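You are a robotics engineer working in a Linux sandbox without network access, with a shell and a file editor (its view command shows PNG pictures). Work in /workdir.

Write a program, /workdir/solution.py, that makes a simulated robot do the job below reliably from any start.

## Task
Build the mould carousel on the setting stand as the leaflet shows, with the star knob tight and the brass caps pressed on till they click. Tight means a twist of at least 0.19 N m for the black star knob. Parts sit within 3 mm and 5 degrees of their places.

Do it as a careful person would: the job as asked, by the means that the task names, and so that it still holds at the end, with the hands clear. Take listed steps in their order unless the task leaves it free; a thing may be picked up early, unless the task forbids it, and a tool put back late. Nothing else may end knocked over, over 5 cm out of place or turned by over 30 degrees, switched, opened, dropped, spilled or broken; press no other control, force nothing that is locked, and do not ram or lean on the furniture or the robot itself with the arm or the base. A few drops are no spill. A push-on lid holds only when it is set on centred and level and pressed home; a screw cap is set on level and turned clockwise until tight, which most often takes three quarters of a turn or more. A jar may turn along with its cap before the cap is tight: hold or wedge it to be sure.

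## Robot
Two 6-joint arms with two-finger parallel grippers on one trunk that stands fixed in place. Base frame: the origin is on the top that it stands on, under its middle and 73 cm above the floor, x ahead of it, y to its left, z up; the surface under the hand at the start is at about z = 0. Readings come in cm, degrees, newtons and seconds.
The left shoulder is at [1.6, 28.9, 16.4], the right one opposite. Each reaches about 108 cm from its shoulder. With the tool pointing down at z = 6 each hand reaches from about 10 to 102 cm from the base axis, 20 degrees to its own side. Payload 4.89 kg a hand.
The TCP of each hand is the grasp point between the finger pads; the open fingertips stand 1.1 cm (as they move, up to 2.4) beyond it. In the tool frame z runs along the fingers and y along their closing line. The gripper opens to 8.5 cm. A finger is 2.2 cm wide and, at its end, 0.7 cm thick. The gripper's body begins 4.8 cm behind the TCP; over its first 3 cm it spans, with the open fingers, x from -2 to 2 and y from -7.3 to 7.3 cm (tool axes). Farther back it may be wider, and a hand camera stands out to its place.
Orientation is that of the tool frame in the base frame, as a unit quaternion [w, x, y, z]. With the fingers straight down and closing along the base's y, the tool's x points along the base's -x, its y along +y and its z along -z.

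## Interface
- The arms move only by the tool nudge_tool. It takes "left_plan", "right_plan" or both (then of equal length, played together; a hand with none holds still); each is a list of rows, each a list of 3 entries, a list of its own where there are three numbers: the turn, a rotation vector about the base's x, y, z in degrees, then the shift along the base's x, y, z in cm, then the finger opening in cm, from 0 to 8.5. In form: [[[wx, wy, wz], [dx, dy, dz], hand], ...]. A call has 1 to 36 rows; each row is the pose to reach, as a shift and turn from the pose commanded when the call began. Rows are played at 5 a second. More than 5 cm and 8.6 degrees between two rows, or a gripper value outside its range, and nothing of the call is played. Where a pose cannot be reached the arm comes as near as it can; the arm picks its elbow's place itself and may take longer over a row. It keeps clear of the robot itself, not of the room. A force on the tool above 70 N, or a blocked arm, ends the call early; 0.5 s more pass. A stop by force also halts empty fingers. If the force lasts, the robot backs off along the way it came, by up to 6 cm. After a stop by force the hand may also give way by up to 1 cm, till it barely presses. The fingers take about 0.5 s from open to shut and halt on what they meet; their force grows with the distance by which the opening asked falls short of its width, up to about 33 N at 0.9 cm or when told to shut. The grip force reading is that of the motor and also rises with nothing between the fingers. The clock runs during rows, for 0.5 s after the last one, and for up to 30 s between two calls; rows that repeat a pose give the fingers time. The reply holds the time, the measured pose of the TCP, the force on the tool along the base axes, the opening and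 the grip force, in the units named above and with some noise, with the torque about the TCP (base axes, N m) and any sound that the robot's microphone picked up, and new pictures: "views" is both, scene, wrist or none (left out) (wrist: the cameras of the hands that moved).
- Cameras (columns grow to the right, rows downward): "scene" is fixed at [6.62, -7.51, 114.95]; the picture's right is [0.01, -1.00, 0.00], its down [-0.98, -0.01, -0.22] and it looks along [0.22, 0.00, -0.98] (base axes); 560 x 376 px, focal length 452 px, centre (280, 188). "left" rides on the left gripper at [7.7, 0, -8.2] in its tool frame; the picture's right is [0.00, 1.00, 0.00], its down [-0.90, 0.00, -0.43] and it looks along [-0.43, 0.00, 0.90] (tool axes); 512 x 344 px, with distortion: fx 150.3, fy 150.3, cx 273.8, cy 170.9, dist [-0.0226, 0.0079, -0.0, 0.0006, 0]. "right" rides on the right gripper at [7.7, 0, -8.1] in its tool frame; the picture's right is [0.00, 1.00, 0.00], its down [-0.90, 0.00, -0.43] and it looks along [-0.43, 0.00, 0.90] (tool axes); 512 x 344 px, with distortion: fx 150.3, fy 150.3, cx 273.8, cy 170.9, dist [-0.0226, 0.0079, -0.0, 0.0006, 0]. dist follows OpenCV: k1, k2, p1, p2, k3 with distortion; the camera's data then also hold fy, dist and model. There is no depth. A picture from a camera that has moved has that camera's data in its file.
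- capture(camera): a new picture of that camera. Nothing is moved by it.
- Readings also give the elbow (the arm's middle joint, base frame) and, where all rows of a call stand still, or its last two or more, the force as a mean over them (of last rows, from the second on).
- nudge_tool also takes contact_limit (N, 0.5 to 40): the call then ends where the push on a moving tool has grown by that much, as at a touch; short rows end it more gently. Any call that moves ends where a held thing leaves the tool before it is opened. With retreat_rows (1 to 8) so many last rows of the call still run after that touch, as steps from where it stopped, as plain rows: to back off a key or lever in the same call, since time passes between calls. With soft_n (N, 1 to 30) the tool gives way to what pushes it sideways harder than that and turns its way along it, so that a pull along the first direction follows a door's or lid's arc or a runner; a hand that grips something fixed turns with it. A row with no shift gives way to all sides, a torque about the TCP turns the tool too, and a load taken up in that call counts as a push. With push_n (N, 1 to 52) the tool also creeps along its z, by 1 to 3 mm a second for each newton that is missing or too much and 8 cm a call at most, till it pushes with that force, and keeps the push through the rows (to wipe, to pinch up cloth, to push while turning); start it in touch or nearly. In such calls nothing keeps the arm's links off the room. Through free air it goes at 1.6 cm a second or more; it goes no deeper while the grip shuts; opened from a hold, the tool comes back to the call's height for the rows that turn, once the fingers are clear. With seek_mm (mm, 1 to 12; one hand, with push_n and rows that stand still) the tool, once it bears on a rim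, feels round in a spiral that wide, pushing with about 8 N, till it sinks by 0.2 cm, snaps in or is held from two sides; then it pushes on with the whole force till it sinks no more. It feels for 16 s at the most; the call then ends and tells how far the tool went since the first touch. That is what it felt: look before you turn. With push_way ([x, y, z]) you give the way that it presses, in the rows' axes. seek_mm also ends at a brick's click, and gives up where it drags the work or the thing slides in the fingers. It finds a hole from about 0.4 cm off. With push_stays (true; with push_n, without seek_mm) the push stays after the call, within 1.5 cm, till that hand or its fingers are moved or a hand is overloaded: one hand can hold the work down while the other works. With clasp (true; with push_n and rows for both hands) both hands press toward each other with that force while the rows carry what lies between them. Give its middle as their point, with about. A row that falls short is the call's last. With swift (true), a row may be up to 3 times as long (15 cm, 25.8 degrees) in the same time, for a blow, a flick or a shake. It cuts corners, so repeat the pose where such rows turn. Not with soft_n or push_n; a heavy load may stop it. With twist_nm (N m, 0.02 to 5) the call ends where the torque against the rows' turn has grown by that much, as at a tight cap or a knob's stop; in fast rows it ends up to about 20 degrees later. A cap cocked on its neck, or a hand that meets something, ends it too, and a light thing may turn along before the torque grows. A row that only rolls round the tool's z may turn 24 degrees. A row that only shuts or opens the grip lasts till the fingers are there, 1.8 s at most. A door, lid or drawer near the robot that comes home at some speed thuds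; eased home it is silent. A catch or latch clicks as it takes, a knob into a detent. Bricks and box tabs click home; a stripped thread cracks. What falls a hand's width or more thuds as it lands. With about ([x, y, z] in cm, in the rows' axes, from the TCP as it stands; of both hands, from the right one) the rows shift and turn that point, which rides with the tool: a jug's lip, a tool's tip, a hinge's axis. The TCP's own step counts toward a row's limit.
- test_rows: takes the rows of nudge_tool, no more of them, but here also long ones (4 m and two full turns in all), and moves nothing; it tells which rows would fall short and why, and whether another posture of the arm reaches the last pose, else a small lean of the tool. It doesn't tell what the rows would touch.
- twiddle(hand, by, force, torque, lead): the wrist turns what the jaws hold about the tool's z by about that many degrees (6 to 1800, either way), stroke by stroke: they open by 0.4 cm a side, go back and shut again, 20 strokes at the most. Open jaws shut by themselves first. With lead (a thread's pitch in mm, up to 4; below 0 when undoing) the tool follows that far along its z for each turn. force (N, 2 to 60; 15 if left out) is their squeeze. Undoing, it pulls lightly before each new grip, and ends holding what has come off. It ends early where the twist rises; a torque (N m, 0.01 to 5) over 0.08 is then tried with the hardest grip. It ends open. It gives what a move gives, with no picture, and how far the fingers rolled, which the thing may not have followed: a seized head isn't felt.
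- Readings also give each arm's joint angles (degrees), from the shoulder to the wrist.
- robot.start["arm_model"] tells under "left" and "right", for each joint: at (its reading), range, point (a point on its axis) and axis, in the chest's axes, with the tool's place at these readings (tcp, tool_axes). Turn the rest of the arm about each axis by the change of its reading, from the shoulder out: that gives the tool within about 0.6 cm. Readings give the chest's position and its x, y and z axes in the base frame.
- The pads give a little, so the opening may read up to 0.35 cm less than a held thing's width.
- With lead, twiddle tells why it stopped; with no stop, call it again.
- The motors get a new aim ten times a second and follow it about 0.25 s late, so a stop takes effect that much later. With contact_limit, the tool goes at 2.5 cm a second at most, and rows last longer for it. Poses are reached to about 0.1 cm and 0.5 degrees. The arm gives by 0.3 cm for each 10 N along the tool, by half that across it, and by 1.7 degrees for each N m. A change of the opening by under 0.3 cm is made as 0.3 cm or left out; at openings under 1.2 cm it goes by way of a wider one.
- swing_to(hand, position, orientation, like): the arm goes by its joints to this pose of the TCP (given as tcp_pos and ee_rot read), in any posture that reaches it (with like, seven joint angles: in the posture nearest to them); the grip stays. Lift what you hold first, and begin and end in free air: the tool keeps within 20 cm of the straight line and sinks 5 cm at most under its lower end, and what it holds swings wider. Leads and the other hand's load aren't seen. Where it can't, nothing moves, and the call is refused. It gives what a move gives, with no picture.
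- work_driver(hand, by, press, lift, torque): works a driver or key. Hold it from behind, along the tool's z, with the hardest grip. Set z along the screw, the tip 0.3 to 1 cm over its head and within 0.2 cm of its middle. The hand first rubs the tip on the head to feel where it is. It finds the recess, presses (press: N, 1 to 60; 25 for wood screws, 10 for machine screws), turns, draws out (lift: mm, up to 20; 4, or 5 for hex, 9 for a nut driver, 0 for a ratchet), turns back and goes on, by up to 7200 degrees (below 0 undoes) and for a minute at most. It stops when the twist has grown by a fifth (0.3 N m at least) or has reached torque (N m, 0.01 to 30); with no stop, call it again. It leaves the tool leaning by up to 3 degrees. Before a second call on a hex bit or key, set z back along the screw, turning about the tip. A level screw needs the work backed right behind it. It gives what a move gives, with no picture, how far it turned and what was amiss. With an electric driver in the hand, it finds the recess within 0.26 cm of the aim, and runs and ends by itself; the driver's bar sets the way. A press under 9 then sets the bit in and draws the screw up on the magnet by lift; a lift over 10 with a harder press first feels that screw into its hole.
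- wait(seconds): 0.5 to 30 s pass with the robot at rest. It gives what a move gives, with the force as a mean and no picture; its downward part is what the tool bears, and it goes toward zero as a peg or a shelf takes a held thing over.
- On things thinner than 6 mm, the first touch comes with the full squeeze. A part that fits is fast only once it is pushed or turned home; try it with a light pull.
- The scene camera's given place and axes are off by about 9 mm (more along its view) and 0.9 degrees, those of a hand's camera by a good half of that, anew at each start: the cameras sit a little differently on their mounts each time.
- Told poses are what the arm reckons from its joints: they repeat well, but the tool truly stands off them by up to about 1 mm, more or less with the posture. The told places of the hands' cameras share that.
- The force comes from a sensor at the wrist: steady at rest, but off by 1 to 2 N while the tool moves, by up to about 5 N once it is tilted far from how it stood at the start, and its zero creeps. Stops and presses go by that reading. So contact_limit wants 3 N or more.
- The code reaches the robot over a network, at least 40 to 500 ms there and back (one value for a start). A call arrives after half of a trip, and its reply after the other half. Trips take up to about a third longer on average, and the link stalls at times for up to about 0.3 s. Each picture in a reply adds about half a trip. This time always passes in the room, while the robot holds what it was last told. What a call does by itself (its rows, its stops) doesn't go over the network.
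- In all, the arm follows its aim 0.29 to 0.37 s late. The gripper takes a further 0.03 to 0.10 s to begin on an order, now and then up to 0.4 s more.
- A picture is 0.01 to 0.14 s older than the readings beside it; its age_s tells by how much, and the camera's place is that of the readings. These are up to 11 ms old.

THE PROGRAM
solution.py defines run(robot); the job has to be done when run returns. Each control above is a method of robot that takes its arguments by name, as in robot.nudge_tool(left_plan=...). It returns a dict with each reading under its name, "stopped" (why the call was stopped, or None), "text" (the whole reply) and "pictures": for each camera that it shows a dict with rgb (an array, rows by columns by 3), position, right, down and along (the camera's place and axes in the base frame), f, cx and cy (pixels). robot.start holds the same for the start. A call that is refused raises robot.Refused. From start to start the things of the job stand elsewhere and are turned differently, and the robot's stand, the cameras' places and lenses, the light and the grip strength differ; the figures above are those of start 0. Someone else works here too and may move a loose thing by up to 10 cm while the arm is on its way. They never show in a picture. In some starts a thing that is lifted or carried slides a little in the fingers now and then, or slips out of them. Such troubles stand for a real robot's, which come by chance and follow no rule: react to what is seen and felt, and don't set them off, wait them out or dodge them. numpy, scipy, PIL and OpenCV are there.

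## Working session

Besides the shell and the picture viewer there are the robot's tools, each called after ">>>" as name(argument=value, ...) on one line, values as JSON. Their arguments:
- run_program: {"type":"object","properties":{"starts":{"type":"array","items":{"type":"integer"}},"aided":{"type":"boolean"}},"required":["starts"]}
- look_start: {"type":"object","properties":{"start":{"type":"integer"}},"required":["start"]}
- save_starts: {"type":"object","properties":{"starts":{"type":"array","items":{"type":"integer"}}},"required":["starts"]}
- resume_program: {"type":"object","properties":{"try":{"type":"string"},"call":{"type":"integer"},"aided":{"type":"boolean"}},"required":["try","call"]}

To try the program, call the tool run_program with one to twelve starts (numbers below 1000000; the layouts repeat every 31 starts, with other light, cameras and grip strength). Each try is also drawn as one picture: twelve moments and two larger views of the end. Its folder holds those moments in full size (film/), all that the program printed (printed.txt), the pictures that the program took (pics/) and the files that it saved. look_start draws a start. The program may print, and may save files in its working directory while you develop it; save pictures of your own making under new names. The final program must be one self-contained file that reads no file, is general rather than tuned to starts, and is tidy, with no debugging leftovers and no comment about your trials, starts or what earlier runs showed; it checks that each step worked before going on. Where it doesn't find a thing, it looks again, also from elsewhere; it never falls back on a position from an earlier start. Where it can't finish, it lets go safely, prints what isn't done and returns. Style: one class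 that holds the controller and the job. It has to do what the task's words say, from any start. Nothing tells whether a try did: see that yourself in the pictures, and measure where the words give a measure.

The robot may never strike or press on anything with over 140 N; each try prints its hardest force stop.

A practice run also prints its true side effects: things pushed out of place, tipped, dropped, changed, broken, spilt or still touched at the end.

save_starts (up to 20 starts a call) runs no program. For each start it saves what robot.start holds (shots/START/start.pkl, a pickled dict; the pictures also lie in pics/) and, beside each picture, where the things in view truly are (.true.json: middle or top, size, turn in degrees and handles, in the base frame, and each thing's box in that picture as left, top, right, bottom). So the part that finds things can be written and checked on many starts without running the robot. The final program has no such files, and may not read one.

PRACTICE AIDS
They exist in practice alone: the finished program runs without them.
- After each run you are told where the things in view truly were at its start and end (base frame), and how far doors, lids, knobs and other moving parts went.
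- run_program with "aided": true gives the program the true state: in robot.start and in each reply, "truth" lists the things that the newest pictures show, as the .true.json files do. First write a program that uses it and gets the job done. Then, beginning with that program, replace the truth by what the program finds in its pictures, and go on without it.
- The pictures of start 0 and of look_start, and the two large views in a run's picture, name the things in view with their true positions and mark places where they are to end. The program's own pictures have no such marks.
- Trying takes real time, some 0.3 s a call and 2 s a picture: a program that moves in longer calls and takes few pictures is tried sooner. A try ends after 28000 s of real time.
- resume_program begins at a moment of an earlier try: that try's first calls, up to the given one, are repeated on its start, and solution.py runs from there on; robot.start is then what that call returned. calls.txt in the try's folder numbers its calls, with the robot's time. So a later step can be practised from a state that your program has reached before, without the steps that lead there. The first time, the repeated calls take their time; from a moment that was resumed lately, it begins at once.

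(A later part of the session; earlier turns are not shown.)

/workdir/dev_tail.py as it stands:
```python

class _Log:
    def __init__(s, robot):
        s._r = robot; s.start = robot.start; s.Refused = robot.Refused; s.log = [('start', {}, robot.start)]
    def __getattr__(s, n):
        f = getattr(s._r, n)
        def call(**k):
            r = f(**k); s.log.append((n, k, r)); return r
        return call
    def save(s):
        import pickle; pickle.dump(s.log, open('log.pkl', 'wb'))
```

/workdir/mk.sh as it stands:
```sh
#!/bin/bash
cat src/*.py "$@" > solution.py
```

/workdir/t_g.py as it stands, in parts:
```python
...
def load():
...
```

```bash
cd /workdir && ./mk.sh dev1.py dev_tail.py && grep -n '^RESUME\|^LAST\|^RATE' solution.py
```

```text
1845:RESUME = None
1846:LAST = 20
1847:RATE, LO, HI = 0.0, 0.15, 0.95
```

>>> run_program(starts=[86,87,88,89,90,91,92,93,116,103,107,113])

```text
start 86: the program ran to its end; ended at 398 s after 136 calls; force stops 0; side effects: none; picture: runs/030_start86/film.png
truly, at the start (base frame, cm): bronze thrust collar middle [39.5, -13.7, 0.5], turned -8.0 degrees; carousel plate middle [14.4, -17.6, 3.5], turned 91.0 degrees; red spacer sleeve middle [26.1, -33.8, 1.5], turned -151.0 degrees; clamp washer middle [49.4, 0.3, 0.4], turned -17.0 degrees; blue seat ring middle [30.7, -61.3, 0.5], turned -176.0 degrees; nylon cup mould middle [18.5, -33.8, 2.3], turned -43.0 degrees; blue seat ring middle [13.1, -54.8, 0.5], turned 59.0 degrees; nylon cup mould middle [53.8, -76.9, 2.3], turned 14.0 degrees; blue seat ring middle [23.1, -45.6, 0.5], turned -160.0 degrees; nylon cup mould middle [40.2, -50.7, 2.3], turned 130.0 degrees; blue seat ring middle [28.9, -77.6, 0.5], turned 21.0 degrees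; nylon cup mould middle [13.1, -82.7, 2.3], turned 62.0 degrees; blue seat ring middle [28.9, -85.9, 0.5], turned 168.0 degrees; nylon cup mould middle [44.8, -82.3, 2.3], turned -128.0 degrees; brass mould cap middle [32.9, -51.6, 0.7], turned -80.0 degrees; brass mould cap middle [15.3, -64.7, 0.7], turned 162.0 degrees
truly, at the end (base frame, cm): bronze thrust collar middle [35.7, -40.9, 4.5], turned -61.0 degrees; carousel plate middle [14.4, -17.6, 3.5], turned 90.0 degrees; red spacer sleeve middle [29.0, -24.7, 1.5], turned -136.0 degrees; clamp washer middle [49.4, 0.3, 0.4], turned -17.0 degrees; blue seat ring middle [30.7, -61.3, 0.5], turned -176.0 degrees; nylon cup mould middle [18.5, -33.8, 2.3], turned -43.0 degrees; blue seat ring middle [13.1, -54.8, 0.5], turned 59.0 degrees; nylon cup mould middle [53.8, -76.9, 2.3], turned 14.0 degrees; blue seat ring middle [32.0, -12.8, 0.5], turned -111.0 degrees; nylon cup mould middle [23.1, -69.7, 2.3], turned 80.0 degrees; blue seat ring middle [28.9, -77.6, 0.5], turned 21.0 degrees; nylon cup mould middle [13.1, -82.7, 2.3], turned 62.0 degrees; blue seat ring middle [28.9, -85.9, 0.5], turned 168.0 degrees; nylon cup mould middle [44.8, -82.3, 2.3], turned -128.0 degrees; brass mould cap middle [40.9, -60.7, 0.7], turned -75.0 degrees; brass mould cap middle [15.3, -64.7, 0.7], turned 162.0 degrees
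Stopped: no free spot for the plate. Not fitted: 1 x plate, 1 x sleeve, 1 x washer, 1 x knob, 5 x ring, 5 x cup, 5 x cap

start 87: the program ran to its end; ended at 1162 s after 537 calls; force stops 0; side effects: none; picture: runs/030_start87/film.png
truly, at the start (base frame, cm): bronze thrust collar middle [59.1, 29.8, 0.5], turned -8.0 degrees; carousel plate middle [33.3, 25.9, 3.5], turned -93.0 degrees; red spacer sleeve middle [47.8, 33.0, 1.5], turned 54.0 degrees; clamp washer middle [44.0, 9.3, 0.4], turned 135.0 degrees; blue seat ring middle [18.6, 5.3, 0.5], turned 86.0 degrees; nylon cup mould middle [21.2, -42.1, 2.3], turned -101.0 degrees; blue seat ring middle [33.2, -43.5, 0.5], turned -138.0 degrees; nylon cup mould middle [41.8, -35.9, 2.3], turned 180.0 degrees; blue seat ring middle [31.9, -11.8, 0.5], turned -60.0 degrees; nylon cup mould middle [29.4, -23.3, 2.3], turned 157.0 degrees; blue seat ring middle [20.4, -12.1, 0.5], turned 76.0 degrees; nylon cup mould middle [25.7, -30.6, 2.3], turned -15.0 degrees; blue seat ring middle [51.5, -31.2, 0.5], turned 37.0 degrees; nylon cup mould middle [48.3, -47.8, 2.3], turned -69.0 degrees; brass mould cap middle [45.9, 1.6, 0.7], turned -107.0 degrees; brass mould cap middle [47.8, -9.8, 0.7], turned -21.0 degrees
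truly, at the end (base frame, cm): carousel plate middle [35.7, -1.0, 8.5], turned -90.0 degrees; red spacer sleeve middle [35.7, -1.0, 10.1], turned 50.0 degrees; clamp washer middle [35.7, -1.0, 12.0], turned 153.0 degrees; blue seat ring middle [30.4, -4.8, 6.1], turned 48.0 degrees; nylon cup mould middle [30.3, -4.8, 8.8], turned 53.0 degrees; blue seat ring middle [37.7, -7.3, 6.1], turned -109.0 degrees; nylon cup mould middle [37.8, 5.3, 8.8], turned 162.0 degrees; blue seat ring middle [30.3, 3.0, 6.1], turned 177.0 degrees; nylon cup mould middle [42.3, -1.0, 8.8], turned 178.0 degrees; blue seat ring middle [37.8, 5.3, 6.1], turned 60.0 degrees; nylon cup mould middle [30.4, 3.0, 8.8], turned -1.0 degrees; blue seat ring middle [42.3, -1.0, 6.1], turned 82.0 degrees; nylon cup mould middle [37.7, -7.2, 8.8], turned -57.0 degrees; brass mould cap middle [42.3, -1.0, 11.8], turned -25.0 degrees; brass mould cap middle [30.3, -4.8, 11.8], turned -93.0 degrees; brass mould cap middle [30.4, 2.9, 11.8], turned -71.0 degrees
The carousel is built: the knob is tight and all five caps are pressed on.

start 88: the program ran to its end; ended at 1733 s after 730 calls; force stops 0; side effects: none; picture: runs/030_start88/film.png
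truly, at the start (base frame, cm): bronze thrust collar middle [44.2, 8.9, 0.5], turned 138.0 degrees; carousel plate middle [37.0, 26.7, 3.5], turned 4.0 degrees; red spacer sleeve middle [52.2, 32.4, 1.5], turned -109.0 degrees; clamp washer middle [58.8, 32.8, 0.4], turned -141.0 degrees; blue seat ring middle [37.5, -21.2, 0.5], turned -132.0 degrees; nylon cup mould middle [44.4, -47.1, 2.3], turned -46.0 degrees; blue seat ring middle [48.5, -20.9, 0.5], turned 56.0 degrees; nylon cup mould middle [27.0, 7.0, 2.3], turned -94.0 degrees; blue seat ring middle [32.6, -37.3, 0.5], turned 46.0 degrees; nylon cup mould middle [27.7, -17.1, 2.3], turned 63.0 degrees; blue seat ring middle [19.1, -44.1, 0.5], turned -49.0 degrees; nylon cup mould middle [42.4, -34.4, 2.3], turned 139.0 degrees; blue seat ring middle [33.1, -47.0, 0.5], turned 137.0 degrees; nylon cup mould middle [13.5, -23.4, 2.3], turned -139.0 degrees; brass mould cap middle [35.2, -9.4, 0.7], turned 44.0 degrees; brass mould cap middle [46.7, -14.0, 0.7], turned -107.0 degrees
truly, at the end (base frame, cm): carousel plate middle [35.7, -1.0, 8.5], turned -18.0 degrees; red spacer sleeve middle [35.7, -0.9, 10.1], turned 69.0 degrees; clamp washer middle [35.7, -1.0, 12.0], turned -163.0 degrees; blue seat ring middle [42.3, -0.9, 6.1], turned -100.0 degrees; nylon cup mould middle [30.4, 2.9, 8.8], turned -29.0 degrees; blue seat ring middle [37.7, 5.3, 6.1], turned 39.0 degrees; nylon cup mould middle [37.7, 5.3, 8.8], turned -92.0 degrees; blue seat ring middle [30.4, 2.9, 6.1], turned 63.0 degrees; nylon cup mould middle [42.3, -1.0, 8.8], turned 87.0 degrees; blue seat ring middle [37.8, -7.2, 6.1], turned 68.0 degrees; nylon cup mould middle [37.8, -7.2, 8.8], turned -124.0 degrees; blue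 seat ring middle [30.4, -4.8, 6.1], turned 172.0 degrees; nylon cup mould middle [30.3, -4.9, 8.8], turned -110.0 degrees; brass mould cap middle [30.4, 2.9, 11.8], turned -85.0 degrees; brass mould cap middle [37.7, 5.3, 11.8], turned -175.0 degrees; brass mould cap middle [30.4, -4.8, 11.8], turned -74.0 degrees
The carousel is built: the knob is tight and all five caps are pressed on.

start 89: the program ran to its end; ended at 1418 s after 615 calls; force stops 0; side effects: none; picture: runs/030_start89/film.png
truly, at the start (base frame, cm): bronze thrust collar middle [50.2, 12.2, 0.5], turned -87.0 degrees; carousel plate middle [34.2, 24.3, 3.5], turned 106.0 degrees; red spacer sleeve middle [49.7, 29.2, 1.5], turned 30.0 degrees; clamp washer middle [63.4, 29.4, 0.4], turned 117.0 degrees; blue seat ring middle [46.6, -7.4, 0.5], turned 70.0 degrees; nylon cup mould middle [18.9, -37.1, 2.3], turned 83.0 degrees; blue seat ring middle [12.1, -10.5, 0.5], turned -126.0 degrees; nylon cup mould middle [16.2, 0.2, 2.3], turned 171.0 degrees; blue seat ring middle [39.0, -37.3, 0.5], turned 127.0 degrees; nylon cup mould middle [47.7, -39.5, 2.3], turned 160.0 degrees; blue seat ring middle [34.2, -12.1, 0.5], turned -94.0 degrees; nylon cup mould middle [55.4, -33.1, 2.3], turned 43.0 degrees; blue seat ring middle [30.2, -49.3, 0.5], turned 37.0 degrees; nylon cup mould middle [26.4, -16.2, 2.3], turned -56.0 degrees; brass mould cap middle [27.5, -32.9, 0.7], turned 171.0 degrees; brass mould cap middle [40.6, -27.5, 0.7], turned -94.0 degrees
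truly, at the end (base frame, cm): carousel plate middle [35.7, -1.0, 8.5], turned 126.0 degrees; red spacer sleeve middle [35.7, -0.9, 10.1], turned 29.0 degrees; clamp washer middle [35.7, -0.9, 12.0], turned 177.0 degrees; blue seat ring middle [37.8, 5.3, 6.1], turned 66.0 degrees; nylon cup mould middle [30.4, -4.8, 8.8], turned -110.0 degrees; blue seat ring middle [37.7, -7.2, 6.1], turned -119.0 degrees; nylon cup mould middle [37.7, -7.3, 8.8], turned -153.0 degrees; blue seat ring middle [30.5, 2.9, 6.1], turned 151.0 degrees; nylon cup mould middle [30.4, 3.0, 8.8], turned -164.0 degrees; nylon cup mould middle [37.8, 5.3, 8.8], turned 90.0 degrees; blue seat ring middle [30.4, -4.8, 6.1], turned 120.0 degrees; nylon cup mould middle [42.3, -1.0, 8.8], turned -25.0 degrees; brass mould cap middle [37.8, 5.3, 11.8], turned 158.0 degrees; brass mould cap middle [30.4, 2.9, 11.8], turned -80.0 degrees; brass mould cap middle [42.3, -1.0, 11.8], turned -111.0 degrees; brass mould cap middle [37.7, -7.3, 11.8], turned -152.0 degrees
The carousel is built: the knob is tight and all five caps are pressed on.

start 90: the program ran to its end; ended at 1491 s after 581 calls; force stops 0; side effects: none; picture: runs/030_start90/film.png
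truly, at the start (base frame, cm): bronze thrust collar middle [48.9, -13.8, 0.5], turned 158.0 degrees; carousel plate middle [35.5, 25.4, 3.5], turned 9.0 degrees; red spacer sleeve middle [49.9, 18.6, 1.5], turned -175.0 degrees; clamp washer middle [59.0, 29.0, 0.4], turned 54.0 degrees; blue seat ring middle [10.8, -10.3, 0.5], turned -163.0 degrees; nylon cup mould middle [34.0, 8.6, 2.3], turned -38.0 degrees; blue seat ring middle [22.3, -20.2, 0.5], turned 92.0 degrees; nylon cup mould middle [43.0, -44.9, 2.3], turned -114.0 degrees; blue seat ring middle [53.0, -47.2, 0.5], turned 38.0 degrees; nylon cup mould middle [26.5, -29.5, 2.3], turned 69.0 degrees; blue seat ring middle [44.7, -21.9, 0.5], turned -83.0 degrees; nylon cup mould middle [18.6, -47.0, 2.3], turned -16.0 degrees; blue seat ring middle [27.2, -44.3, 0.5], turned -126.0 degrees; nylon cup mould middle [50.8, -35.2, 2.3], turned -40.0 degrees; brass mould cap middle [25.3, -3.8, 0.7], turned -54.0 degrees; brass mould cap middle [36.3, -19.9, 0.7], turned -86.0 degrees
truly, at the end (base frame, cm): carousel plate middle [35.7, -1.0, 8.5], turned -17.0 degrees; red spacer sleeve middle [35.7, -1.0, 10.1], turned -168.0 degrees; clamp washer middle [35.7, -1.0, 12.0], turned 106.0 degrees; blue seat ring middle [37.9, -7.3, 6.1], turned 155.0 degrees; nylon cup mould middle [42.3, -1.0, 8.8], turned -45.0 degrees; blue seat ring middle [37.7, 5.3, 6.1], turned 63.0 degrees; nylon cup mould middle [30.4, -5.0, 8.8], turned -53.0 degrees; blue seat ring middle [30.4, -5.0, 6.1], turned 52.0 degrees; nylon cup mould middle [37.7, 5.3, 8.8], turned 55.0 degrees; blue seat ring middle [42.3, -0.9, 6.1], turned -52.0 degrees; nylon cup mould middle [37.8, -7.3, 8.8], turned 20.0 degrees; blue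 seat ring middle [30.3, 2.8, 6.1], turned -123.0 degrees; nylon cup mould middle [30.3, 2.8, 8.8], turned -39.0 degrees; brass mould cap middle [37.8, -7.3, 11.8], turned -9.0 degrees; brass mould cap middle [37.7, 5.3, 11.8], turned -100.0 degrees; brass mould cap middle [42.3, -0.9, 11.8], turned 100.0 degrees
The carousel is built: the knob is tight and all five caps are pressed on.

start 91: the program ran to its end; ended at 2192 s after 929 calls; force stops 0; side effects: none; picture: runs/030_start91/film.png
truly, at the start (base frame, cm): bronze thrust collar middle [41.3, 17.9, 0.5], turned -71.0 degrees; carousel plate middle [24.1, 13.9, 3.5], turned -87.0 degrees; red spacer sleeve middle [44.5, 31.9, 1.5], turned 83.0 degrees; clamp washer middle [59.3, 31.6, 0.4], turned 82.0 degrees; blue seat ring middle [43.9, 7.7, 0.5], turned -155.0 degrees; nylon cup mould middle [37.1, -17.1, 2.3], turned -92.0 degrees; blue seat ring middle [28.3, -24.5, 0.5], turned 102.0 degrees; nylon cup mould middle [21.3, -14.0, 2.3], turned -88.0 degrees; blue seat ring middle [17.0, -26.7, 0.5], turned -88.0 degrees; nylon cup mould middle [38.0, -33.1, 2.3], turned -80.0 degrees; blue seat ring middle [20.3, -46.6, 0.5], turned 50.0 degrees; nylon cup mould middle [60.3, -32.0, 2.3], turned 26.0 degrees; blue seat ring middle [23.5, -37.3, 0.5], turned 176.0 degrees; nylon cup mould middle [50.1, -44.6, 2.3], turned -96.0 degrees; brass mould cap middle [35.3, -10.2, 0.7], turned -71.0 degrees; brass mould cap middle [21.7, -0.8, 0.7], turned -142.0 degrees
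truly, at the end (base frame, cm): carousel plate middle [35.7, -1.0, 8.5], turned -90.0 degrees; red spacer sleeve middle [35.7, -1.0, 10.1], turned 59.0 degrees; clamp washer middle [35.7, -1.0, 12.0], turned 125.0 degrees; blue seat ring middle [42.3, -1.0, 6.1], turned -128.0 degrees; nylon cup mould middle [37.7, -7.3, 8.8], turned 118.0 degrees; blue seat ring middle [37.8, 5.3, 6.1], turned 118.0 degrees; nylon cup mould middle [42.3, -1.0, 8.8], turned -66.0 degrees; blue seat ring middle [30.3, -4.8, 6.1], turned -68.0 degrees; nylon cup mould middle [37.7, 5.3, 8.8], turned -96.0 degrees; blue seat ring middle [37.7, -7.3, 6.1], turned 68.0 degrees; nylon cup mould middle [30.4, 2.9, 8.8], turned 25.0 degrees; blue seat ring middle [30.4, 2.9, 6.1], turned -106.0 degrees; nylon cup mould middle [30.3, -4.8, 8.8], turned -1.0 degrees; brass mould cap middle [30.4, 2.9, 11.8], turned 95.0 degrees; brass mould cap middle [30.3, -4.8, 11.8], turned -130.0 degrees; brass mould cap middle [37.7, 5.3, 11.8], turned 130.0 degrees
The carousel is built: the knob is tight and all five caps are pressed on.

start 92: the program ran to its end; ended at 1264 s after 544 calls; force stops 0; side effects: none; picture: runs/030_start92/film.png
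truly, at the start (base frame, cm): bronze thrust collar middle [49.4, 7.6, 0.5], turned -110.0 degrees; carousel plate middle [37.9, 24.1, 3.5], turned -90.0 degrees; red spacer sleeve middle [62.5, 30.2, 1.5], turned -49.0 degrees; clamp washer middle [55.9, 22.6, 0.4], turned -94.0 degrees; blue seat ring middle [22.8, 1.2, 0.5], turned 127.0 degrees; nylon cup mould middle [18.9, 11.9, 2.3], turned -87.0 degrees; blue seat ring middle [22.6, -8.5, 0.5], turned -7.0 degrees; nylon cup mould middle [32.2, -18.0, 2.3], turned -171.0 degrees; blue seat ring middle [12.7, -6.4, 0.5], turned 60.0 degrees; nylon cup mould middle [31.1, -28.5, 2.3], turned -113.0 degrees; blue seat ring middle [21.4, -31.9, 0.5], turned 87.0 degrees; nylon cup mould middle [36.5, -37.5, 2.3], turned -87.0 degrees; blue seat ring middle [58.4, -39.0, 0.5], turned 126.0 degrees; nylon cup mould middle [42.5, -46.5, 2.3], turned 26.0 degrees; brass mould cap middle [43.6, -19.7, 0.7], turned 78.0 degrees; brass mould cap middle [48.4, -24.3, 0.7], turned 14.0 degrees
truly, at the end (base frame, cm): carousel plate middle [35.7, -1.0, 8.5], turned -90.0 degrees; red spacer sleeve middle [35.7, -0.9, 10.1], turned -60.0 degrees; clamp washer middle [35.7, -1.0, 12.0], turned -128.0 degrees; blue seat ring middle [30.4, 2.9, 6.1], turned 6.0 degrees; nylon cup mould middle [30.4, 2.9, 8.8], turned -168.0 degrees; blue seat ring middle [42.3, -1.0, 6.1], turned -7.0 degrees; nylon cup mould middle [37.8, 5.3, 8.8], turned -144.0 degrees; blue seat ring middle [37.8, -7.3, 6.1], turned 50.0 degrees; nylon cup mould middle [42.3, -1.0, 8.8], turned -78.0 degrees; blue seat ring middle [37.8, 5.3, 6.1], turned 170.0 degrees; nylon cup mould middle [30.4, -4.9, 8.8], turned -30.0 degrees; blue seat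 ring middle [30.4, -4.9, 6.1], turned 168.0 degrees; nylon cup mould middle [37.8, -7.3, 8.8], turned 38.0 degrees; brass mould cap middle [30.4, 2.9, 11.8], turned 86.0 degrees; brass mould cap middle [37.8, 5.3, 11.8], turned -9.0 degrees; brass mould cap middle [37.8, -7.3, 11.8], turned -177.0 degrees
The carousel is built: the knob is tight and all five caps are pressed on.

start 93: the program ran to its end; ended at 1171 s after 551 calls; force stops 0; side effects: none; picture: runs/030_start93/film.png
truly, at the start (base frame, cm): bronze thrust collar middle [49.4, 27.8, 0.5], turned 98.0 degrees; carousel plate middle [32.2, 20.5, 3.5], turned 180.0 degrees; red spacer sleeve middle [29.0, 7.4, 1.5], turned -177.0 degrees; clamp washer middle [50.1, 34.3, 0.4], turned -82.0 degrees; blue seat ring middle [22.1, 5.1, 0.5], turned 139.0 degrees; nylon cup mould middle [37.0, -10.2, 2.3], turned 57.0 degrees; blue seat ring middle [32.0, -25.7, 0.5], turned 166.0 degrees; nylon cup mould middle [48.5, -32.9, 2.3], turned 108.0 degrees; blue seat ring middle [22.0, -34.2, 0.5], turned -157.0 degrees; nylon cup mould middle [24.7, -3.3, 2.3], turned 98.0 degrees; blue seat ring middle [20.5, -44.1, 0.5], turned 29.0 degrees; nylon cup mould middle [8.0, -23.2, 2.3], turned -51.0 degrees; blue seat ring middle [22.3, -13.3, 0.5], turned -69.0 degrees; nylon cup mould middle [42.0, -46.8, 2.3], turned -167.0 degrees; brass mould cap middle [38.7, -18.8, 0.7], turned 174.0 degrees; brass mould cap middle [57.2, -36.5, 0.7], turned -55.0 degrees
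truly, at the end (base frame, cm): carousel plate middle [35.7, -1.0, 8.5], turned -162.0 degrees; red spacer sleeve middle [35.7, -0.9, 10.1], turned -97.0 degrees; clamp washer middle [35.7, -1.0, 12.0], turned -91.0 degrees; blue seat ring middle [30.4, 2.9, 6.1], turned 161.0 degrees; nylon cup mould middle [42.3, -0.9, 8.8], turned 62.0 degrees; blue seat ring middle [37.8, 5.3, 6.1], turned 151.0 degrees; nylon cup mould middle [37.8, 5.3, 8.8], turned 79.0 degrees; blue seat ring middle [30.4, -4.8, 6.1], turned -14.0 degrees; nylon cup mould middle [30.4, 2.9, 8.8], turned -46.0 degrees; blue seat ring middle [37.7, -7.2, 6.1], turned 179.0 degrees; nylon cup mould middle [37.7, -7.2, 8.8], turned 1.0 degrees; blue seat ring middle [42.3, -1.0, 6.1], turned -60.0 degrees; nylon cup mould middle [30.4, -4.8, 8.8], turned -105.0 degrees; brass mould cap middle [37.7, 5.3, 11.8], turned 154.0 degrees; brass mould cap middle [37.7, -7.2, 11.8], turned -70.0 degrees; brass mould cap middle [42.3, -1.0, 11.8], turned -113.0 degrees
The carousel is built: the knob is tight and all five caps are pressed on.

start 116: the program ran to its end; ended at 1198 s after 533 calls; force stops 1, the hardest at 70 N; side effects: none; picture: runs/030_start116/film.png
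truly, at the start (base frame, cm): bronze thrust collar middle [44.3, -31.2, 0.5], turned -128.0 degrees; carousel plate middle [32.7, -13.3, 3.5], turned -83.0 degrees; red spacer sleeve middle [49.8, -8.7, 1.5], turned 149.0 degrees; clamp washer middle [57.6, -7.9, 0.4], turned 19.0 degrees; blue seat ring middle [25.8, -33.6, 0.5], turned -158.0 degrees; nylon cup mould middle [15.5, -70.8, 2.3], turned 11.0 degrees; blue seat ring middle [16.9, -58.0, 0.5], turned -123.0 degrees; nylon cup mould middle [45.3, -49.1, 2.3], turned 157.0 degrees; blue seat ring middle [49.0, -71.7, 0.5], turned 54.0 degrees; nylon cup mould middle [29.0, -51.9, 2.3], turned -178.0 degrees; blue seat ring middle [28.1, -76.2, 0.5], turned -63.0 degrees; nylon cup mould middle [17.7, -81.5, 2.3], turned -69.0 degrees; blue seat ring middle [57.6, -74.8, 0.5], turned -16.0 degrees; nylon cup mould middle [35.9, -79.8, 2.3], turned -74.0 degrees; brass mould cap middle [43.7, -81.5, 0.7], turned -118.0 degrees; brass mould cap middle [14.2, -51.0, 0.7], turned 54.0 degrees
truly, at the end (base frame, cm): bronze thrust collar middle [35.7, -41.0, 4.5], turned -156.0 degrees; carousel plate middle [35.7, -41.0, 8.5], turned -162.0 degrees; red spacer sleeve middle [35.7, -41.0, 10.1], turned 94.0 degrees; clamp washer middle [35.7, -41.0, 12.0], turned -36.0 degrees; blue seat ring middle [30.4, -37.1, 6.1], turned 138.0 degrees; nylon cup mould middle [30.4, -37.1, 8.8], turned 95.0 degrees; blue seat ring middle [30.4, -44.8, 6.1], turned -36.0 degrees; nylon cup mould middle [42.3, -41.1, 8.8], turned 148.0 degrees; nylon cup mould middle [30.4, -44.8, 8.8], turned -123.0 degrees; blue seat ring middle [42.3, -41.1, 6.1], turned -32.0 degrees; nylon cup mould middle [37.7, -47.3, 8.8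], turned -18.0 degrees; nylon cup mould middle [37.8, -34.8, 8.8], turned 24.0 degrees; brass mould cap middle [37.7, -47.3, 11.8], turned -88.0 degrees; brass mould cap middle [30.4, -44.8, 11.8], turned 77.0 degrees; brass mould cap middle [30.4, -37.1, 11.8], turned -38.0 degrees; brass mould cap middle [37.8, -34.7, 11.8], turned -174.0 degrees
The carousel is built: the knob is tight and all five caps are pressed on.

start 103: the program ran to its end; ended at 1406 s after 555 calls; force stops 0; side effects: none; picture: runs/030_start103/film.png
truly, at the start (base frame, cm): bronze thrust collar middle [45.9, 31.6, 0.5], turned 19.0 degrees; carousel plate middle [25.9, 10.3, 3.5], turned 161.0 degrees; red spacer sleeve middle [41.9, 12.6, 1.5], turned -153.0 degrees; clamp washer middle [48.8, 4.4, 0.4], turned 7.0 degrees; blue seat ring middle [27.2, -35.1, 0.5], turned 101.0 degrees; nylon cup mould middle [41.0, -17.8, 2.3], turned 138.0 degrees; blue seat ring middle [24.6, -17.4, 0.5], turned -147.0 degrees; nylon cup mould middle [28.0, -51.0, 2.3], turned 7.0 degrees; blue seat ring middle [15.9, -20.4, 0.5], turned 105.0 degrees; nylon cup mould middle [37.9, -36.1, 2.3], turned -85.0 degrees; blue seat ring middle [48.7, -24.8, 0.5], turned 89.0 degrees; nylon cup mould middle [67.1, -35.9, 2.3], turned 144.0 degrees; blue seat ring middle [40.4, -53.4, 0.5], turned 154.0 degrees; nylon cup mould middle [35.0, -27.1, 2.3], turned -101.0 degrees; brass mould cap middle [51.2, -38.2, 0.7], turned 71.0 degrees; brass mould cap middle [26.0, -26.9, 0.7], turned 47.0 degrees
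truly, at the end (base frame, cm): carousel plate middle [35.7, -6.0, 8.5], turned 125.0 degrees; red spacer sleeve middle [35.7, -6.0, 10.1], turned -157.0 degrees; clamp washer middle [35.7, -6.0, 12.0], turned 48.0 degrees; blue seat ring middle [37.8, 0.2, 6.1], turned 94.0 degrees; nylon cup mould middle [37.8, 0.3, 8.8], turned 146.0 degrees; blue seat ring middle [37.7, -12.3, 6.1], turned -104.0 degrees; nylon cup mould middle [30.3, -9.8, 8.8], turned 112.0 degrees; blue seat ring middle [30.4, -2.0, 6.1], turned 63.0 degrees; nylon cup mould middle [37.7, -12.3, 8.8], turned 6.0 degrees; blue seat ring middle [42.3, -6.1, 6.1], turned 133.0 degrees; nylon cup mould middle [30.4, -2.1, 8.8], turned 162.0 degrees; blue seat ring middle [30.3, -9.8, 6.1], turned 119.0 degrees; nylon cup mould middle [42.3, -6.1, 8.8], turned -73.0 degrees; brass mould cap middle [37.7, -12.3, 11.8], turned 152.0 degrees; brass mould cap middle [37.8, 0.2, 11.8], turned 36.0 degrees; brass mould cap middle [42.3, -6.1, 11.8], turned -137.0 degrees
The carousel is built: the knob is tight and all five caps are pressed on.

start 107: the program ran to its end; ended at 1350 s after 591 calls; force stops 0; side effects: none; picture: runs/030_start107/film.png
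truly, at the start (base frame, cm): bronze thrust collar middle [35.5, 22.8, 0.5], turned -27.0 degrees; carousel plate middle [18.4, 16.9, 3.5], turned -156.0 degrees; red spacer sleeve middle [44.3, -6.6, 1.5], turned -120.0 degrees; clamp washer middle [59.9, 27.8, 0.4], turned 138.0 degrees; blue seat ring middle [50.1, -25.0, 0.5], turned 179.0 degrees; nylon cup mould middle [33.2, -34.8, 2.3], turned -157.0 degrees; blue seat ring middle [15.3, -18.4, 0.5], turned 52.0 degrees; nylon cup mould middle [38.3, -46.6, 2.3], turned 42.0 degrees; blue seat ring middle [24.6, -30.5, 0.5], turned -142.0 degrees; nylon cup mould middle [41.6, -30.0, 2.3], turned -108.0 degrees; blue seat ring middle [21.4, -43.7, 0.5], turned -110.0 degrees; nylon cup mould middle [49.8, -34.1, 2.3], turned -104.0 degrees; blue seat ring middle [29.5, -21.0, 0.5], turned 13.0 degrees; nylon cup mould middle [49.8, -43.6, 2.3], turned -37.0 degrees; brass mould cap middle [39.6, -37.9, 0.7], turned 63.0 degrees; brass mould cap middle [61.4, -26.8, 0.7], turned 123.0 degrees
truly, at the end (base frame, cm): carousel plate middle [35.7, -1.0, 8.5], turned 126.0 degrees; red spacer sleeve middle [35.7, -1.0, 10.1], turned -88.0 degrees; clamp washer middle [35.7, -1.0, 12.0], turned 113.0 degrees; blue seat ring middle [42.3, -1.0, 6.1], turned -167.0 degrees; nylon cup mould middle [37.7, -7.3, 8.8], turned -145.0 degrees; blue seat ring middle [30.4, 2.9, 6.1], turned 101.0 degrees; nylon cup mould middle [30.4, 2.9, 8.8], turned 60.0 degrees; blue seat ring middle [37.7, 5.2, 6.1], turned -151.0 degrees; nylon cup mould middle [42.3, -1.0, 8.8], turned -84.0 degrees; blue seat ring middle [30.4, -4.9, 6.1], turned 53.0 degrees; nylon cup mould middle [37.8, 5.3, 8.8], turned -132.0 degrees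; blue seat ring middle [37.7, -7.3, 6.1], turned 65.0 degrees; nylon cup mould middle [30.4, -4.9, 8.8], turned 10.0 degrees; brass mould cap middle [37.7, -7.3, 11.8], turned 78.0 degrees; brass mould cap middle [30.4, 2.9, 11.8], turned 70.0 degrees; brass mould cap middle [30.3, -4.9, 11.8], turned 142.0 degrees
The carousel is built: the knob is tight and all five caps are pressed on.

start 113: the program ran to its end; ended at 1300 s after 524 calls; force stops 0; side effects: none; picture: runs/030_start113/film.png
truly, at the start (base frame, cm): bronze thrust collar middle [58.5, -4.4, 0.5], turned 99.0 degrees; carousel plate middle [29.0, -14.5, 3.5], turned -93.0 degrees; red spacer sleeve middle [50.0, -15.9, 1.5], turned -84.0 degrees; clamp washer middle [42.4, -15.6, 0.4], turned -84.0 degrees; blue seat ring middle [45.4, -57.4, 0.5], turned 101.0 degrees; nylon cup mould middle [19.5, -63.6, 2.3], turned -19.0 degrees; blue seat ring middle [29.0, -29.7, 0.5], turned 95.0 degrees; nylon cup mould middle [19.6, -44.9, 2.3], turned -149.0 degrees; blue seat ring middle [60.3, -76.2, 0.5], turned 50.0 degrees; nylon cup mould middle [27.8, -61.5, 2.3], turned -19.0 degrees; blue seat ring middle [40.7, -72.4, 0.5], turned -68.0 degrees; nylon cup mould middle [28.7, -72.8, 2.3], turned 156.0 degrees; blue seat ring middle [13.3, -73.5, 0.5], turned -90.0 degrees; nylon cup mould middle [31.8, -81.9, 2.3], turned -136.0 degrees; brass mould cap middle [36.5, -31.2, 0.7], turned 153.0 degrees; brass mould cap middle [41.0, -79.6, 0.7], turned 139.0 degrees
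truly, at the end (base frame, cm): bronze thrust collar middle [35.7, -41.0, 4.5], turned -7.0 degrees; carousel plate middle [35.7, -41.0, 8.5], turned -161.0 degrees; red spacer sleeve middle [35.7, -41.0, 10.1], turned -131.0 degrees; clamp washer middle [35.7, -41.0, 12.0], turned -121.0 degrees; blue seat ring middle [30.4, -37.1, 6.1], turned 122.0 degrees; nylon cup mould middle [30.4, -37.2, 8.8], turned 50.0 degrees; blue seat ring middle [30.4, -44.9, 6.1], turned 62.0 degrees; nylon cup mould middle [30.5, -44.9, 8.8], turned -166.0 degrees; nylon cup mould middle [37.7, -34.7, 8.8], turned 92.0 degrees; blue seat ring middle [42.3, -41.0, 6.1], turned -51.0 degrees; nylon cup mould middle [37.8, -47.3, 8.8], turned -167.0 degrees; blue seat ring middle [37.7, -34.7, 6.1], turned -55.0 degrees; nylon cup mould middle [42.3, -40.9, 8.8], turned -84.0 degrees; brass mould cap middle [37.8, -47.3, 11.8], turned -171.0 degrees; brass mould cap middle [42.3, -40.9, 11.8], turned 176.0 degrees; brass mould cap middle [37.7, -34.7, 11.8], turned -6.0 degrees
The carousel is built: the knob is tight and all five caps are pressed on.
```

```bash
cd /workdir && python3 sm.py 030; python3 lg.py 030_start86 n | tail -20
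```

```text
030_start103 step 20 calls 555 seeks 2 slips 
  step4: #132 no room to take knob;
  step19: #511 DROP;
   PRINT The carousel is built: the knob is tight and all five caps are pressed on.
030_start107 step 20 calls 591 seeks 9 slips 
  step1: #55 cap moved;
  step3: #126 fingers did not close on washer;
  step8: #321 ring does not slide on;
  step9: #352 DROP;
   PRINT The carousel is built: the knob is tight and all five caps are pressed on.
030_start113 step 20 calls 524 seeks 14 slips cup#368:0.3 
   PRINT The carousel is built: the knob is tight and all five caps are pressed on.
030_start116 step 20 calls 533 seeks 6 slips 
   PRINT The carousel is built: the knob is tight and all five caps are pressed on.
030_start86 step 1 calls 136 seeks 1 slips 
  step1: #126 fingers met something on way to plate; #132 no free spot for plate;********
   PRINT Stopped: no free spot for the plate. Not fitted: 1 x plate, 1 x sleeve, 1 x washer, 1 x knob, 5 x ring, 5 x cup, 5 x cap
030_start87 step 20 calls 537 seeks 4 slips 
   PRINT The carousel is built: the knob is tight and all five caps are pressed on.
030_start88 step 20 calls 730 seeks 3 slips knob#251:0.3 
  step2: #142 DROP;
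  step4: #231 fingers did not close on knob; #233 knob moved;
  step5: #327 DROP;
  step11: #473 DROP;
   PRINT The carousel is built: the knob is tight and all five caps are pressed on.
030_start89 step 20 calls 615 seeks 4 slips knob#190:0.5 
  step1: #105 DROP;
  step16: #524 DROP;
   PRINT The carousel is built: the knob is tight and all five caps are pressed on.
030_start90 step 20 calls 581 seeks 5 slips 
   PRINT The carousel is built: the knob is tight and all five caps are pressed on.
030_start91 step 20 calls 929 seeks 6 slips plate#124:0.3 
  step0: #50 DROP;
  step1: #82 DROP;
  step3: #158 fingers did not close on washer;
  step12: #424 DROP;**
  step14: #521 no loose cup;* #623 cup moved;* #710 shove 10,-31,0; #733 no loose cup;*
   PRINT The carousel is built: the knob is tight and all five caps are pressed on.
030_start92 step 20 calls 544 seeks 4 slips 
   PRINT The carousel is built: the knob is tight and all five caps are pressed on.
030_start93 step 20 calls 551 seeks 6 slips 
   PRINT The carousel is built: the knob is tight and all five caps are pressed on.
  s 0 ('collar', None) 38
  n examined cup [ 13.19 -82.7    0.  ] -0.0 0 3 3 [2.65 1.13 1.38]
  n slip collar -0.11 [0.01 0.   2.41] -0.04
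  n down [-0.    0.05  5.84]
  n seek [-0.03  0.14  1.97]
  n seen collar right
  s 1 ('plate', None) 66
  n SETBACK the fingers met something on the way to the plate
  n SETBACK no free spot for the plate
  n SETBACK no free spot for the plate
  n SETBACK no free spot for the plate
  n SETBACK no free spot for the plate
  n SETBACK no free spot for the plate
  n SETBACK no free spot for the plate
  n SETBACK no free spot for the plate
  n SETBACK no free spot for the plate
  n SETBACK no free spot for the plate
```

View /workdir/runs/030_start86/film.png

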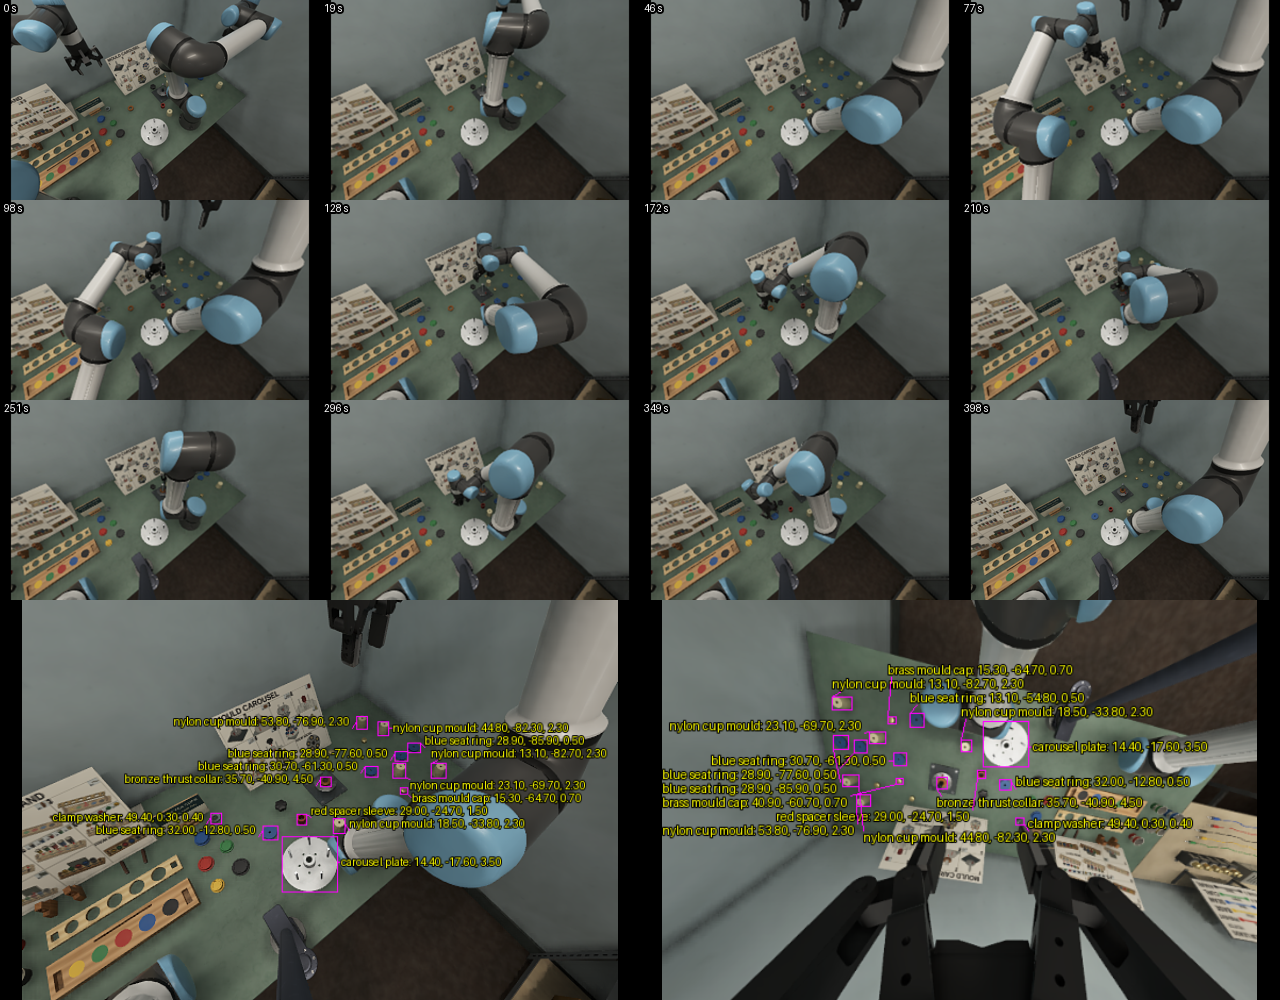

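```bash
cd /workdir && python3 lg.py 030_start86 a 118:137 | cut -c1-220; cat lg.py
```

```text
118 344s r nudg 21 {} [ 32.3  -12.64   6.73] [-1.  -2.7  0.2] [ 0.37 -0.2  -0.12] 5.08 head pan, tilt: [-37.4, 58.0]
119 349s r nudg 20 {'contact_limit': 5} [ 32.29 -12.65   2.52] [-1.1 -2.7  1.7] [ 0.32 -0.24 -0.09] 5.08 head pan, tilt: [-37.4, 58.0]
120 350s r nudg 2 {} [ 32.31 -12.65   2.4 ] [-1.1 -2.6  1. ] [ 0.36 -0.21 -0.11] 6.4 head pan, tilt: [-37.4, 58.0]
121 352s r nudg 3 {} [ 32.27 -12.67   6.67] [-1.  -2.7  0. ] [ 0.34 -0.12 -0.13] 6.4 head pan, tilt: [-37.4, 58.0]
122 354s r nudg 7 {} [ 14.65 -17.5   12.95] [-0.1 -0.7  0.2] [ 0.12 -0.01  0.  ] 5.6 head pan, tilt: [-37.4, 58.0]
124 358s r nudg 2 {} [ 14.48 -17.51  12.99] [-0.3 -1.   0. ] [ 0.14 -0.03 -0.01] 5.6 head pan, tilt: [-37.4, 58.0]
125 365s r nudg 31 {'contact_limit': 5} [ 14.54 -17.5    4.42] [-0.6 -0.9  1. ] [ 0.13 -0.11  0.  ] 5.6 head pan, tilt: [-37.4, 58.0]  31 : the force on the tool changed 
126 367s r nudg 4 {} [ 14.54 -17.5   12.99] [-0.3 -1.2  0.3] [ 0.2  -0.04 -0.02] 5.6 head pan, tilt: [-37.4, 58.0]
  n SETBACK the fingers met something on the way to the plate
127 369s r nudg 6 {} [ 14.41 -17.46  12.97] [ 0.7 -0.7 -0.7] [ 0.06  0.11 -0.02] 5.6 head pan, tilt: [-37.4, 58.0]
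129 378s r nudg 31 {'contact_limit': 5} [ 14.46 -17.45   4.43] [ 0.9 -0.1 -0.7] [-0.01  0.14 -0.02] 5.6 head pan, tilt: [-37.4, 58.0]
130 379s r nudg 2 {} [ 14.46 -17.45   4.44] [ 0.6 -0.5  0.2] [ 0.06  0.12 -0.01] 4.0 head pan, tilt: [-37.4, 58.0]
132 382s r nudg 6 {} [ 14.42 -17.5   13.  ] [ 0.7 -1.  -7.4] [ 0.12  0.09 -0.03] 4.0 head pan, tilt: [-37.4, 58.0]
  n SETBACK no free spot for the plate
  n SETBACK no free spot for the plate
  n SETBACK no free spot for the plate
  n SETBACK no free spot for the plate
  n SETBACK no free spot for the plate
  n SETBACK no free spot for the plate
  n SETBACK no free spot for the plate
  n SETBACK no free spot for the plate
  n SETBACK no free spot for the plate
133 389s r nudg 31 {'contact_limit': 5} [ 14.42 -17.48   4.49] [ 0.7 -0.5 -6.8] [ 0.08  0.09 -0.01] 4.0 head pan, tilt: [-37.4, 58.0]
134 391s r nudg 2 {} [ 14.49 -17.43   4.46] [ 0.7 -0.7 -0.3] [ 0.09  0.1  -0.01] 5.16 head pan, tilt: [-37.4, 58.0]
135 393s r nudg 7 {} [ 14.4  -17.47  17.04] [ 0.9 -0.9 -0.8] [ 0.11  0.13 -0.03] 5.16 head pan, tilt: [-37.4, 58.0]
136 398s r nudg 17 {} [ 13.53 -28.51  68.42] [ 0.6 -0.4  0.6] [0.06 0.08 0.  ] 5.16 head pan, tilt: [-37.4, 58.0]
import pickle,sys,numpy as np,re
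np.set_printoptions(precision=2,suppress=True,linewidth=200)
L=pickle.load(open(f'runs/{sys.argv[1]}/log.pkl','rb')); mode=sys.argv[2] if len(sys.argv)>2 else 'n'
lo,hi=(map(int,sys.argv[3].split(':')) if len(sys.argv)>3 else (0,9999)); c=0
for n,k,r in L:
    if n not in('note','step','start'): c+=1
    if not lo<=c<=hi: continue
    if n in('note','step'): print(' ',n[0],*[round(float(x),2) if isinstance(x,(float,np.floating)) else x for x in k])
    elif n not in('start','capture'):
        h='left' if 'left_plan' in k or k.get('hand')=='left' else 'right'
        opt={a:v for a,v in k.items() if not a.endswith('plan') and a not in('views','hand')}
        txt=' '.join(l for l in r['text'].split('\n') if not re.match(r'(hardest|left_|right_|time|chest|(left|right) joints allow)',l))
        if mode=='a' or (mode=='o' and (opt or r['stopped'])) or (r['stopped'] and not opt):
            print(c,f"{r['time']:.0f}s",h[0],n[:4],len(k.get(h+'_plan',[])),opt,np.array(r[h+'_tcp_pos']),np.array(r[h+'_ft_force']).round(1),np.array(r[h+'_torque']),r[h+'_gripper_width'],re.sub(r"stopped in row|\(\w+ hand\)|; the commanded.*|by as much as was asked|the \w+ tool went since the first|, or is held from two sides","",txt)[:200])
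```

```bash
cd /workdir && cat t_lie.py | head -30; python3 - <<'E'
import pickle
L=[x for x in pickle.load(open('runs/030_start86/log.pkl','rb')) if x[0] not in('note','step')]
print(L[125][2]['text'][:1500]); print(L[125][1]['right_plan'][-3:]); print(L[129][1]['right_plan'][-1:]);print(L[128][2].keys())
E
python3 lg.py 030_start116 a 1:999 | grep -B3 -A3 -i "70 N\|above" | cut -c1-250 | head -20
```

```text
# map of fallen parts that can be gripped (G), shoved to a grippable place (s), shoved (.), or not (#)
import sys
from dv import *
b,L=builder(sys.argv[1],int(sys.argv[2])); kind=sys.argv[3]; tilt=float(sys.argv[4]); tilt=tilt if tilt%1 else int(tilt)
b.readings=L[-1][2]; b.failed_poses=[]; b.loose=[t for t in b.loose if t.kind!=kind and len(sys.argv)>5]; others=list(b.loose)
print('wall',b.side_wall,'stand',b.stand.place)
def grip(t): return min(b.best_grip(h,t,True).cost for h in S.HANDS)
for y in np.arange(b.side_wall+3,b.side_wall+26,5):
    row=[]
    for x in np.arange(12,68,6):
        cell=''
        for yaw in (0,45,90,135):
            spot=np.array([x,y,0.]); t=NS(kind=kind,place=b.foot_for(kind,spot,yaw,tilt),yaw=float(yaw),tilt=tilt,votes=4,doubtful=False); b.loose=others+[t]
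            if np.hypot(x-6,y+42)<10 or b.room_distance(spot)<2.5: cell+=' '; continue
            if np.isfinite(grip(t)): cell+='G'; continue
            p=min((b.best_shove(h,t) for h in S.HANDS),key=lambda p:p.cost)
            if np.isinf(p.cost): cell+='#'; continue
            t.place=t.place+p.sweep*(1-1.6/np.linalg.norm(p.sweep)); cell+='s' if np.isfinite(grip(t)) else '.'
        row.append(cell)
    print(f'{y:4.0f}',' '.join(row),flush=True)
time: 364.9
left_tcp_pos: [13.5, 28.62, 68.41]
left_ee_rot: [-0.001, 0.627, 0.779, -0.001]
left_ft_force: [-0.2, -0.1, 0.1]
left_torque: [0.03, -0.03, 0.01]
left_gripper_width: 8.53
left_grip_force: 0.1
left_joint angles: [-0.1, -22.0, 0.0, 42.0, 19.9, 90.0, -77.8]
left_elbow: [-9.9, 41.3, 55.8]
right_tcp_pos: [14.54, -17.5, 4.42]
right_ee_rot: [-0.125, -0.315, 0.94, -0.042]
right_ft_force: [-0.6, -0.9, 1.0]
right_torque: [0.13, -0.11, 0.0]
right_gripper_width: 5.6
right_grip_force: 0.0
right_joint angles: [39.2, -12.4, 0.0, 147.0, 119.4, 89.5, 2.0]
right_elbow: [-1.48, -47.2, 57.91]
right joints allow a turn about the tool's z of: [170.0, -170.0]
chest position: [0.0, 0.0, 16.39]
chest axes: [[1.0, 0.0, 0.0], [0.0, 1.0, 0.0], [0.0, 0.0, 1.0]]
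head pan, tilt: [-37.4, 58.0]
stopped in row 31 (right hand): the force on the tool changed by as much as was asked; the commanded pose now lies on the row's line, as far along as the tool got
[[[0.0, 0.0, 0.0], [-0.0, -0.0, -8.594671798843567], 5.6], [[0.0, 0.0, 0.0], [-0.0, -0.0, -8.61827771237039], 5.6], [[0.0, 0.0, 0.0], [-0.0, -0.0, -8.61827771237039], 5.6]]
[[[0.0, 0.0, 0.0], [-0.0, -0.0, -8.59827771237039], 5.6]]
dict_keys(['stopped', 'text', 'taken', 'pictures'])
53 156s r nudg 2 {} [ 35.71 -40.92  16.46] [-0.1  0.  -1.3] [ 0.   -0.02  0.01] 4.35 head pan, tilt: [-50.0, 62.7]
54 160s r nudg 29 {'contact_limit': 5} [ 35.68 -40.98  11.97] [ 0.5 -0.8 -1.9] [ 0.   -0.06  0.  ] 4.35 head pan, tilt: [-50.0, 62.7]  18 : the force on the tool changed 
  n down [-0.   -0.1   5.41]
55 176s r nudg 3 {'push_n': 9, 'seek_mm': 4} [ 35.4  -40.83   8.38] [-0.3 -0.3 -0.2] [ 0.01 -0.08  0.01] 4.24  touch: [-0.3, 0.13, 0.01] head pan, tilt: [-50.0, 62.7] stops so far: 1, the hardest at 70 N  3 : the force on the tool passed its limit at
  n seek [-0.19 -0.    1.83]
56 178s r nudg 2 {} [ 35.4  -40.84   8.37] [-0.1  0.  -0.8] [-0.02 -0.02  0.01] 5.6 head pan, tilt: [-50.0, 62.7] stops so far: 1, the hardest at 70 N
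57 180s r nudg 5 {} [ 35.39 -40.84  18.19] [ 0.  -0.4 -1.2] [ 0.05 -0.01 -0.01] 5.6 head pan, tilt: [-50.0, 62.7] stops so far: 1, the hardest at 70 N
  n seen collar right
  s 1 ('plate', None) 58
59 182s r nudg 5 {} [ 45.4  -49.02  10.3 ] [ 0.   0.1 -0.3] [-0.04 -0.02  0.01] 5.6 head pan, tilt: [-50.0, 62.7] stops so far: 1, the hardest at 70 N
61 189s r nudg 24 {'contact_limit': 5} [ 45.41 -49.03   4.51] [-0.1  0.  -0.1] [-0.01 -0.02  0.02] 5.6 head pan, tilt: [-50.0, 62.7] stops so far: 1, the hardest at 70 N
62 190s r nudg 2 {} [ 45.41 -49.03   4.53] [-0.1 -0.2  0.4] [ 0.03 -0.01  0.01] 4.12 head pan, tilt: [-50.0, 62.7] stops so far: 1, the hardest at 70 N
64 192s r nudg 4 {} [ 45.4  -49.04  10.41] [ 0.2  0.1 -1.4] [-0.01  0.03  0.  ] 4.12 head pan, tilt: [-50.0, 62.7] stops so far: 1, the hardest at 70 N
65 195s r nudg 9 {} [ 38.01 -66.77  10.42] [ 0.2 -0.1 -1. ] [0.   0.03 0.01] 4.12 head pan, tilt: [-50.0, 62.7] stops so far: 1, the hardest at 70 N
66 200s r nudg 24 {'contact_limit': 5} [ 38.04 -66.76   4.55] [0.2 0.3 2.5] [-0.01  0.02  0.02] 4.12 head pan, tilt: [-50.0, 62.7] stops so far: 1, the hardest at 70 N
67 202s r nudg 2 {} [ 38.03 -66.77   4.44] [-0.1  0.1  0. ] [-0.02 -0.04  0.02] 5.32 head pan, tilt: [-50.0, 62.7] stops so far: 1, the hardest at 70 N
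68 204s r nudg 4 {} [ 38.05 -66.79  10.33] [-0.1 -0.2 -0.8] [ 0.03 -0.03  0.  ] 5.32 head pan, tilt: [-50.0, 62.7] stops so far: 1, the hardest at 70 N
69 206s r nudg 5 {} [ 29.16 -51.87  10.5 ] [-0.1 -1.   0. ] [ 0.13 -0.03  0.01] 5.72 head pan, tilt: [-50.0, 62.7] stops so far: 1, the hardest at 70 N
71 213s r nudg 24 {'contact_limit': 5} [ 29.15 -51.88   4.79] [-0.3 -0.2  0. ] [ 0.02 -0.06  0.03] 5.72 head pan, tilt: [-50.0, 62.7] stops so far: 1, the hardest at 70 N
72 214s r nudg 2 {} [ 29.16 -51.9    4.78] [-0.4 -0.2  3.2] [-0.01 -0.01  0.04] 4.12 head pan, tilt: [-50.0, 62.7] stops so far: 1, the hardest at 70 NTraceback (most recent call last):
  File "/workdir/lg.py", line 14, in <module>
    print(c,f"{r['time']:.0f}s",h[0],n[:4],len(k.get(h+'_plan',[])),opt,np.array(r[h+'_tcp_pos']),np.array(r[h+'_ft_force']).round(1),np.array(r[h+'_torque']),r[h+'_gripper_width'],re.sub(r"stopped in row|\(\w+ hand\)|; the commanded.*|by as much as was asked|the \w+ tool went since the first|, or is held from two sides","",txt)[:200])
    ~~~~~^^^^^^^^^^^^^^^^^^^^^^^^^^^^^^^^^^^^^^^^^^^^^^^^^^^^^^^^^^^^^^^^^^^^^^^^^^^^^^^^^^^^^^^^^^^^^^^^^^^^^^^^^^^^^^^^^^^^^^^^^^^^^^^^^^^^^^^^^^^^^^^^^^^^^^^^^^^^^^^^^^^^^^^^^^^^^^^^^^^^^^^^^^^^^^^^^^^^^^^^^^^^^^^^^^^^^^^^^^^^^^^^^^^^^^^^^^^^^^^^^^^^^^^^^^^^^^^^^^^^^^^^^^^^^^^^^^^^^^^^^^^^^^^^^^^^^^^^^^^^^^^^^^^^^^^^^^^^^^^^^^^^^^^^
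BrokenPipeError: [Errno 32] Broken pipe
```

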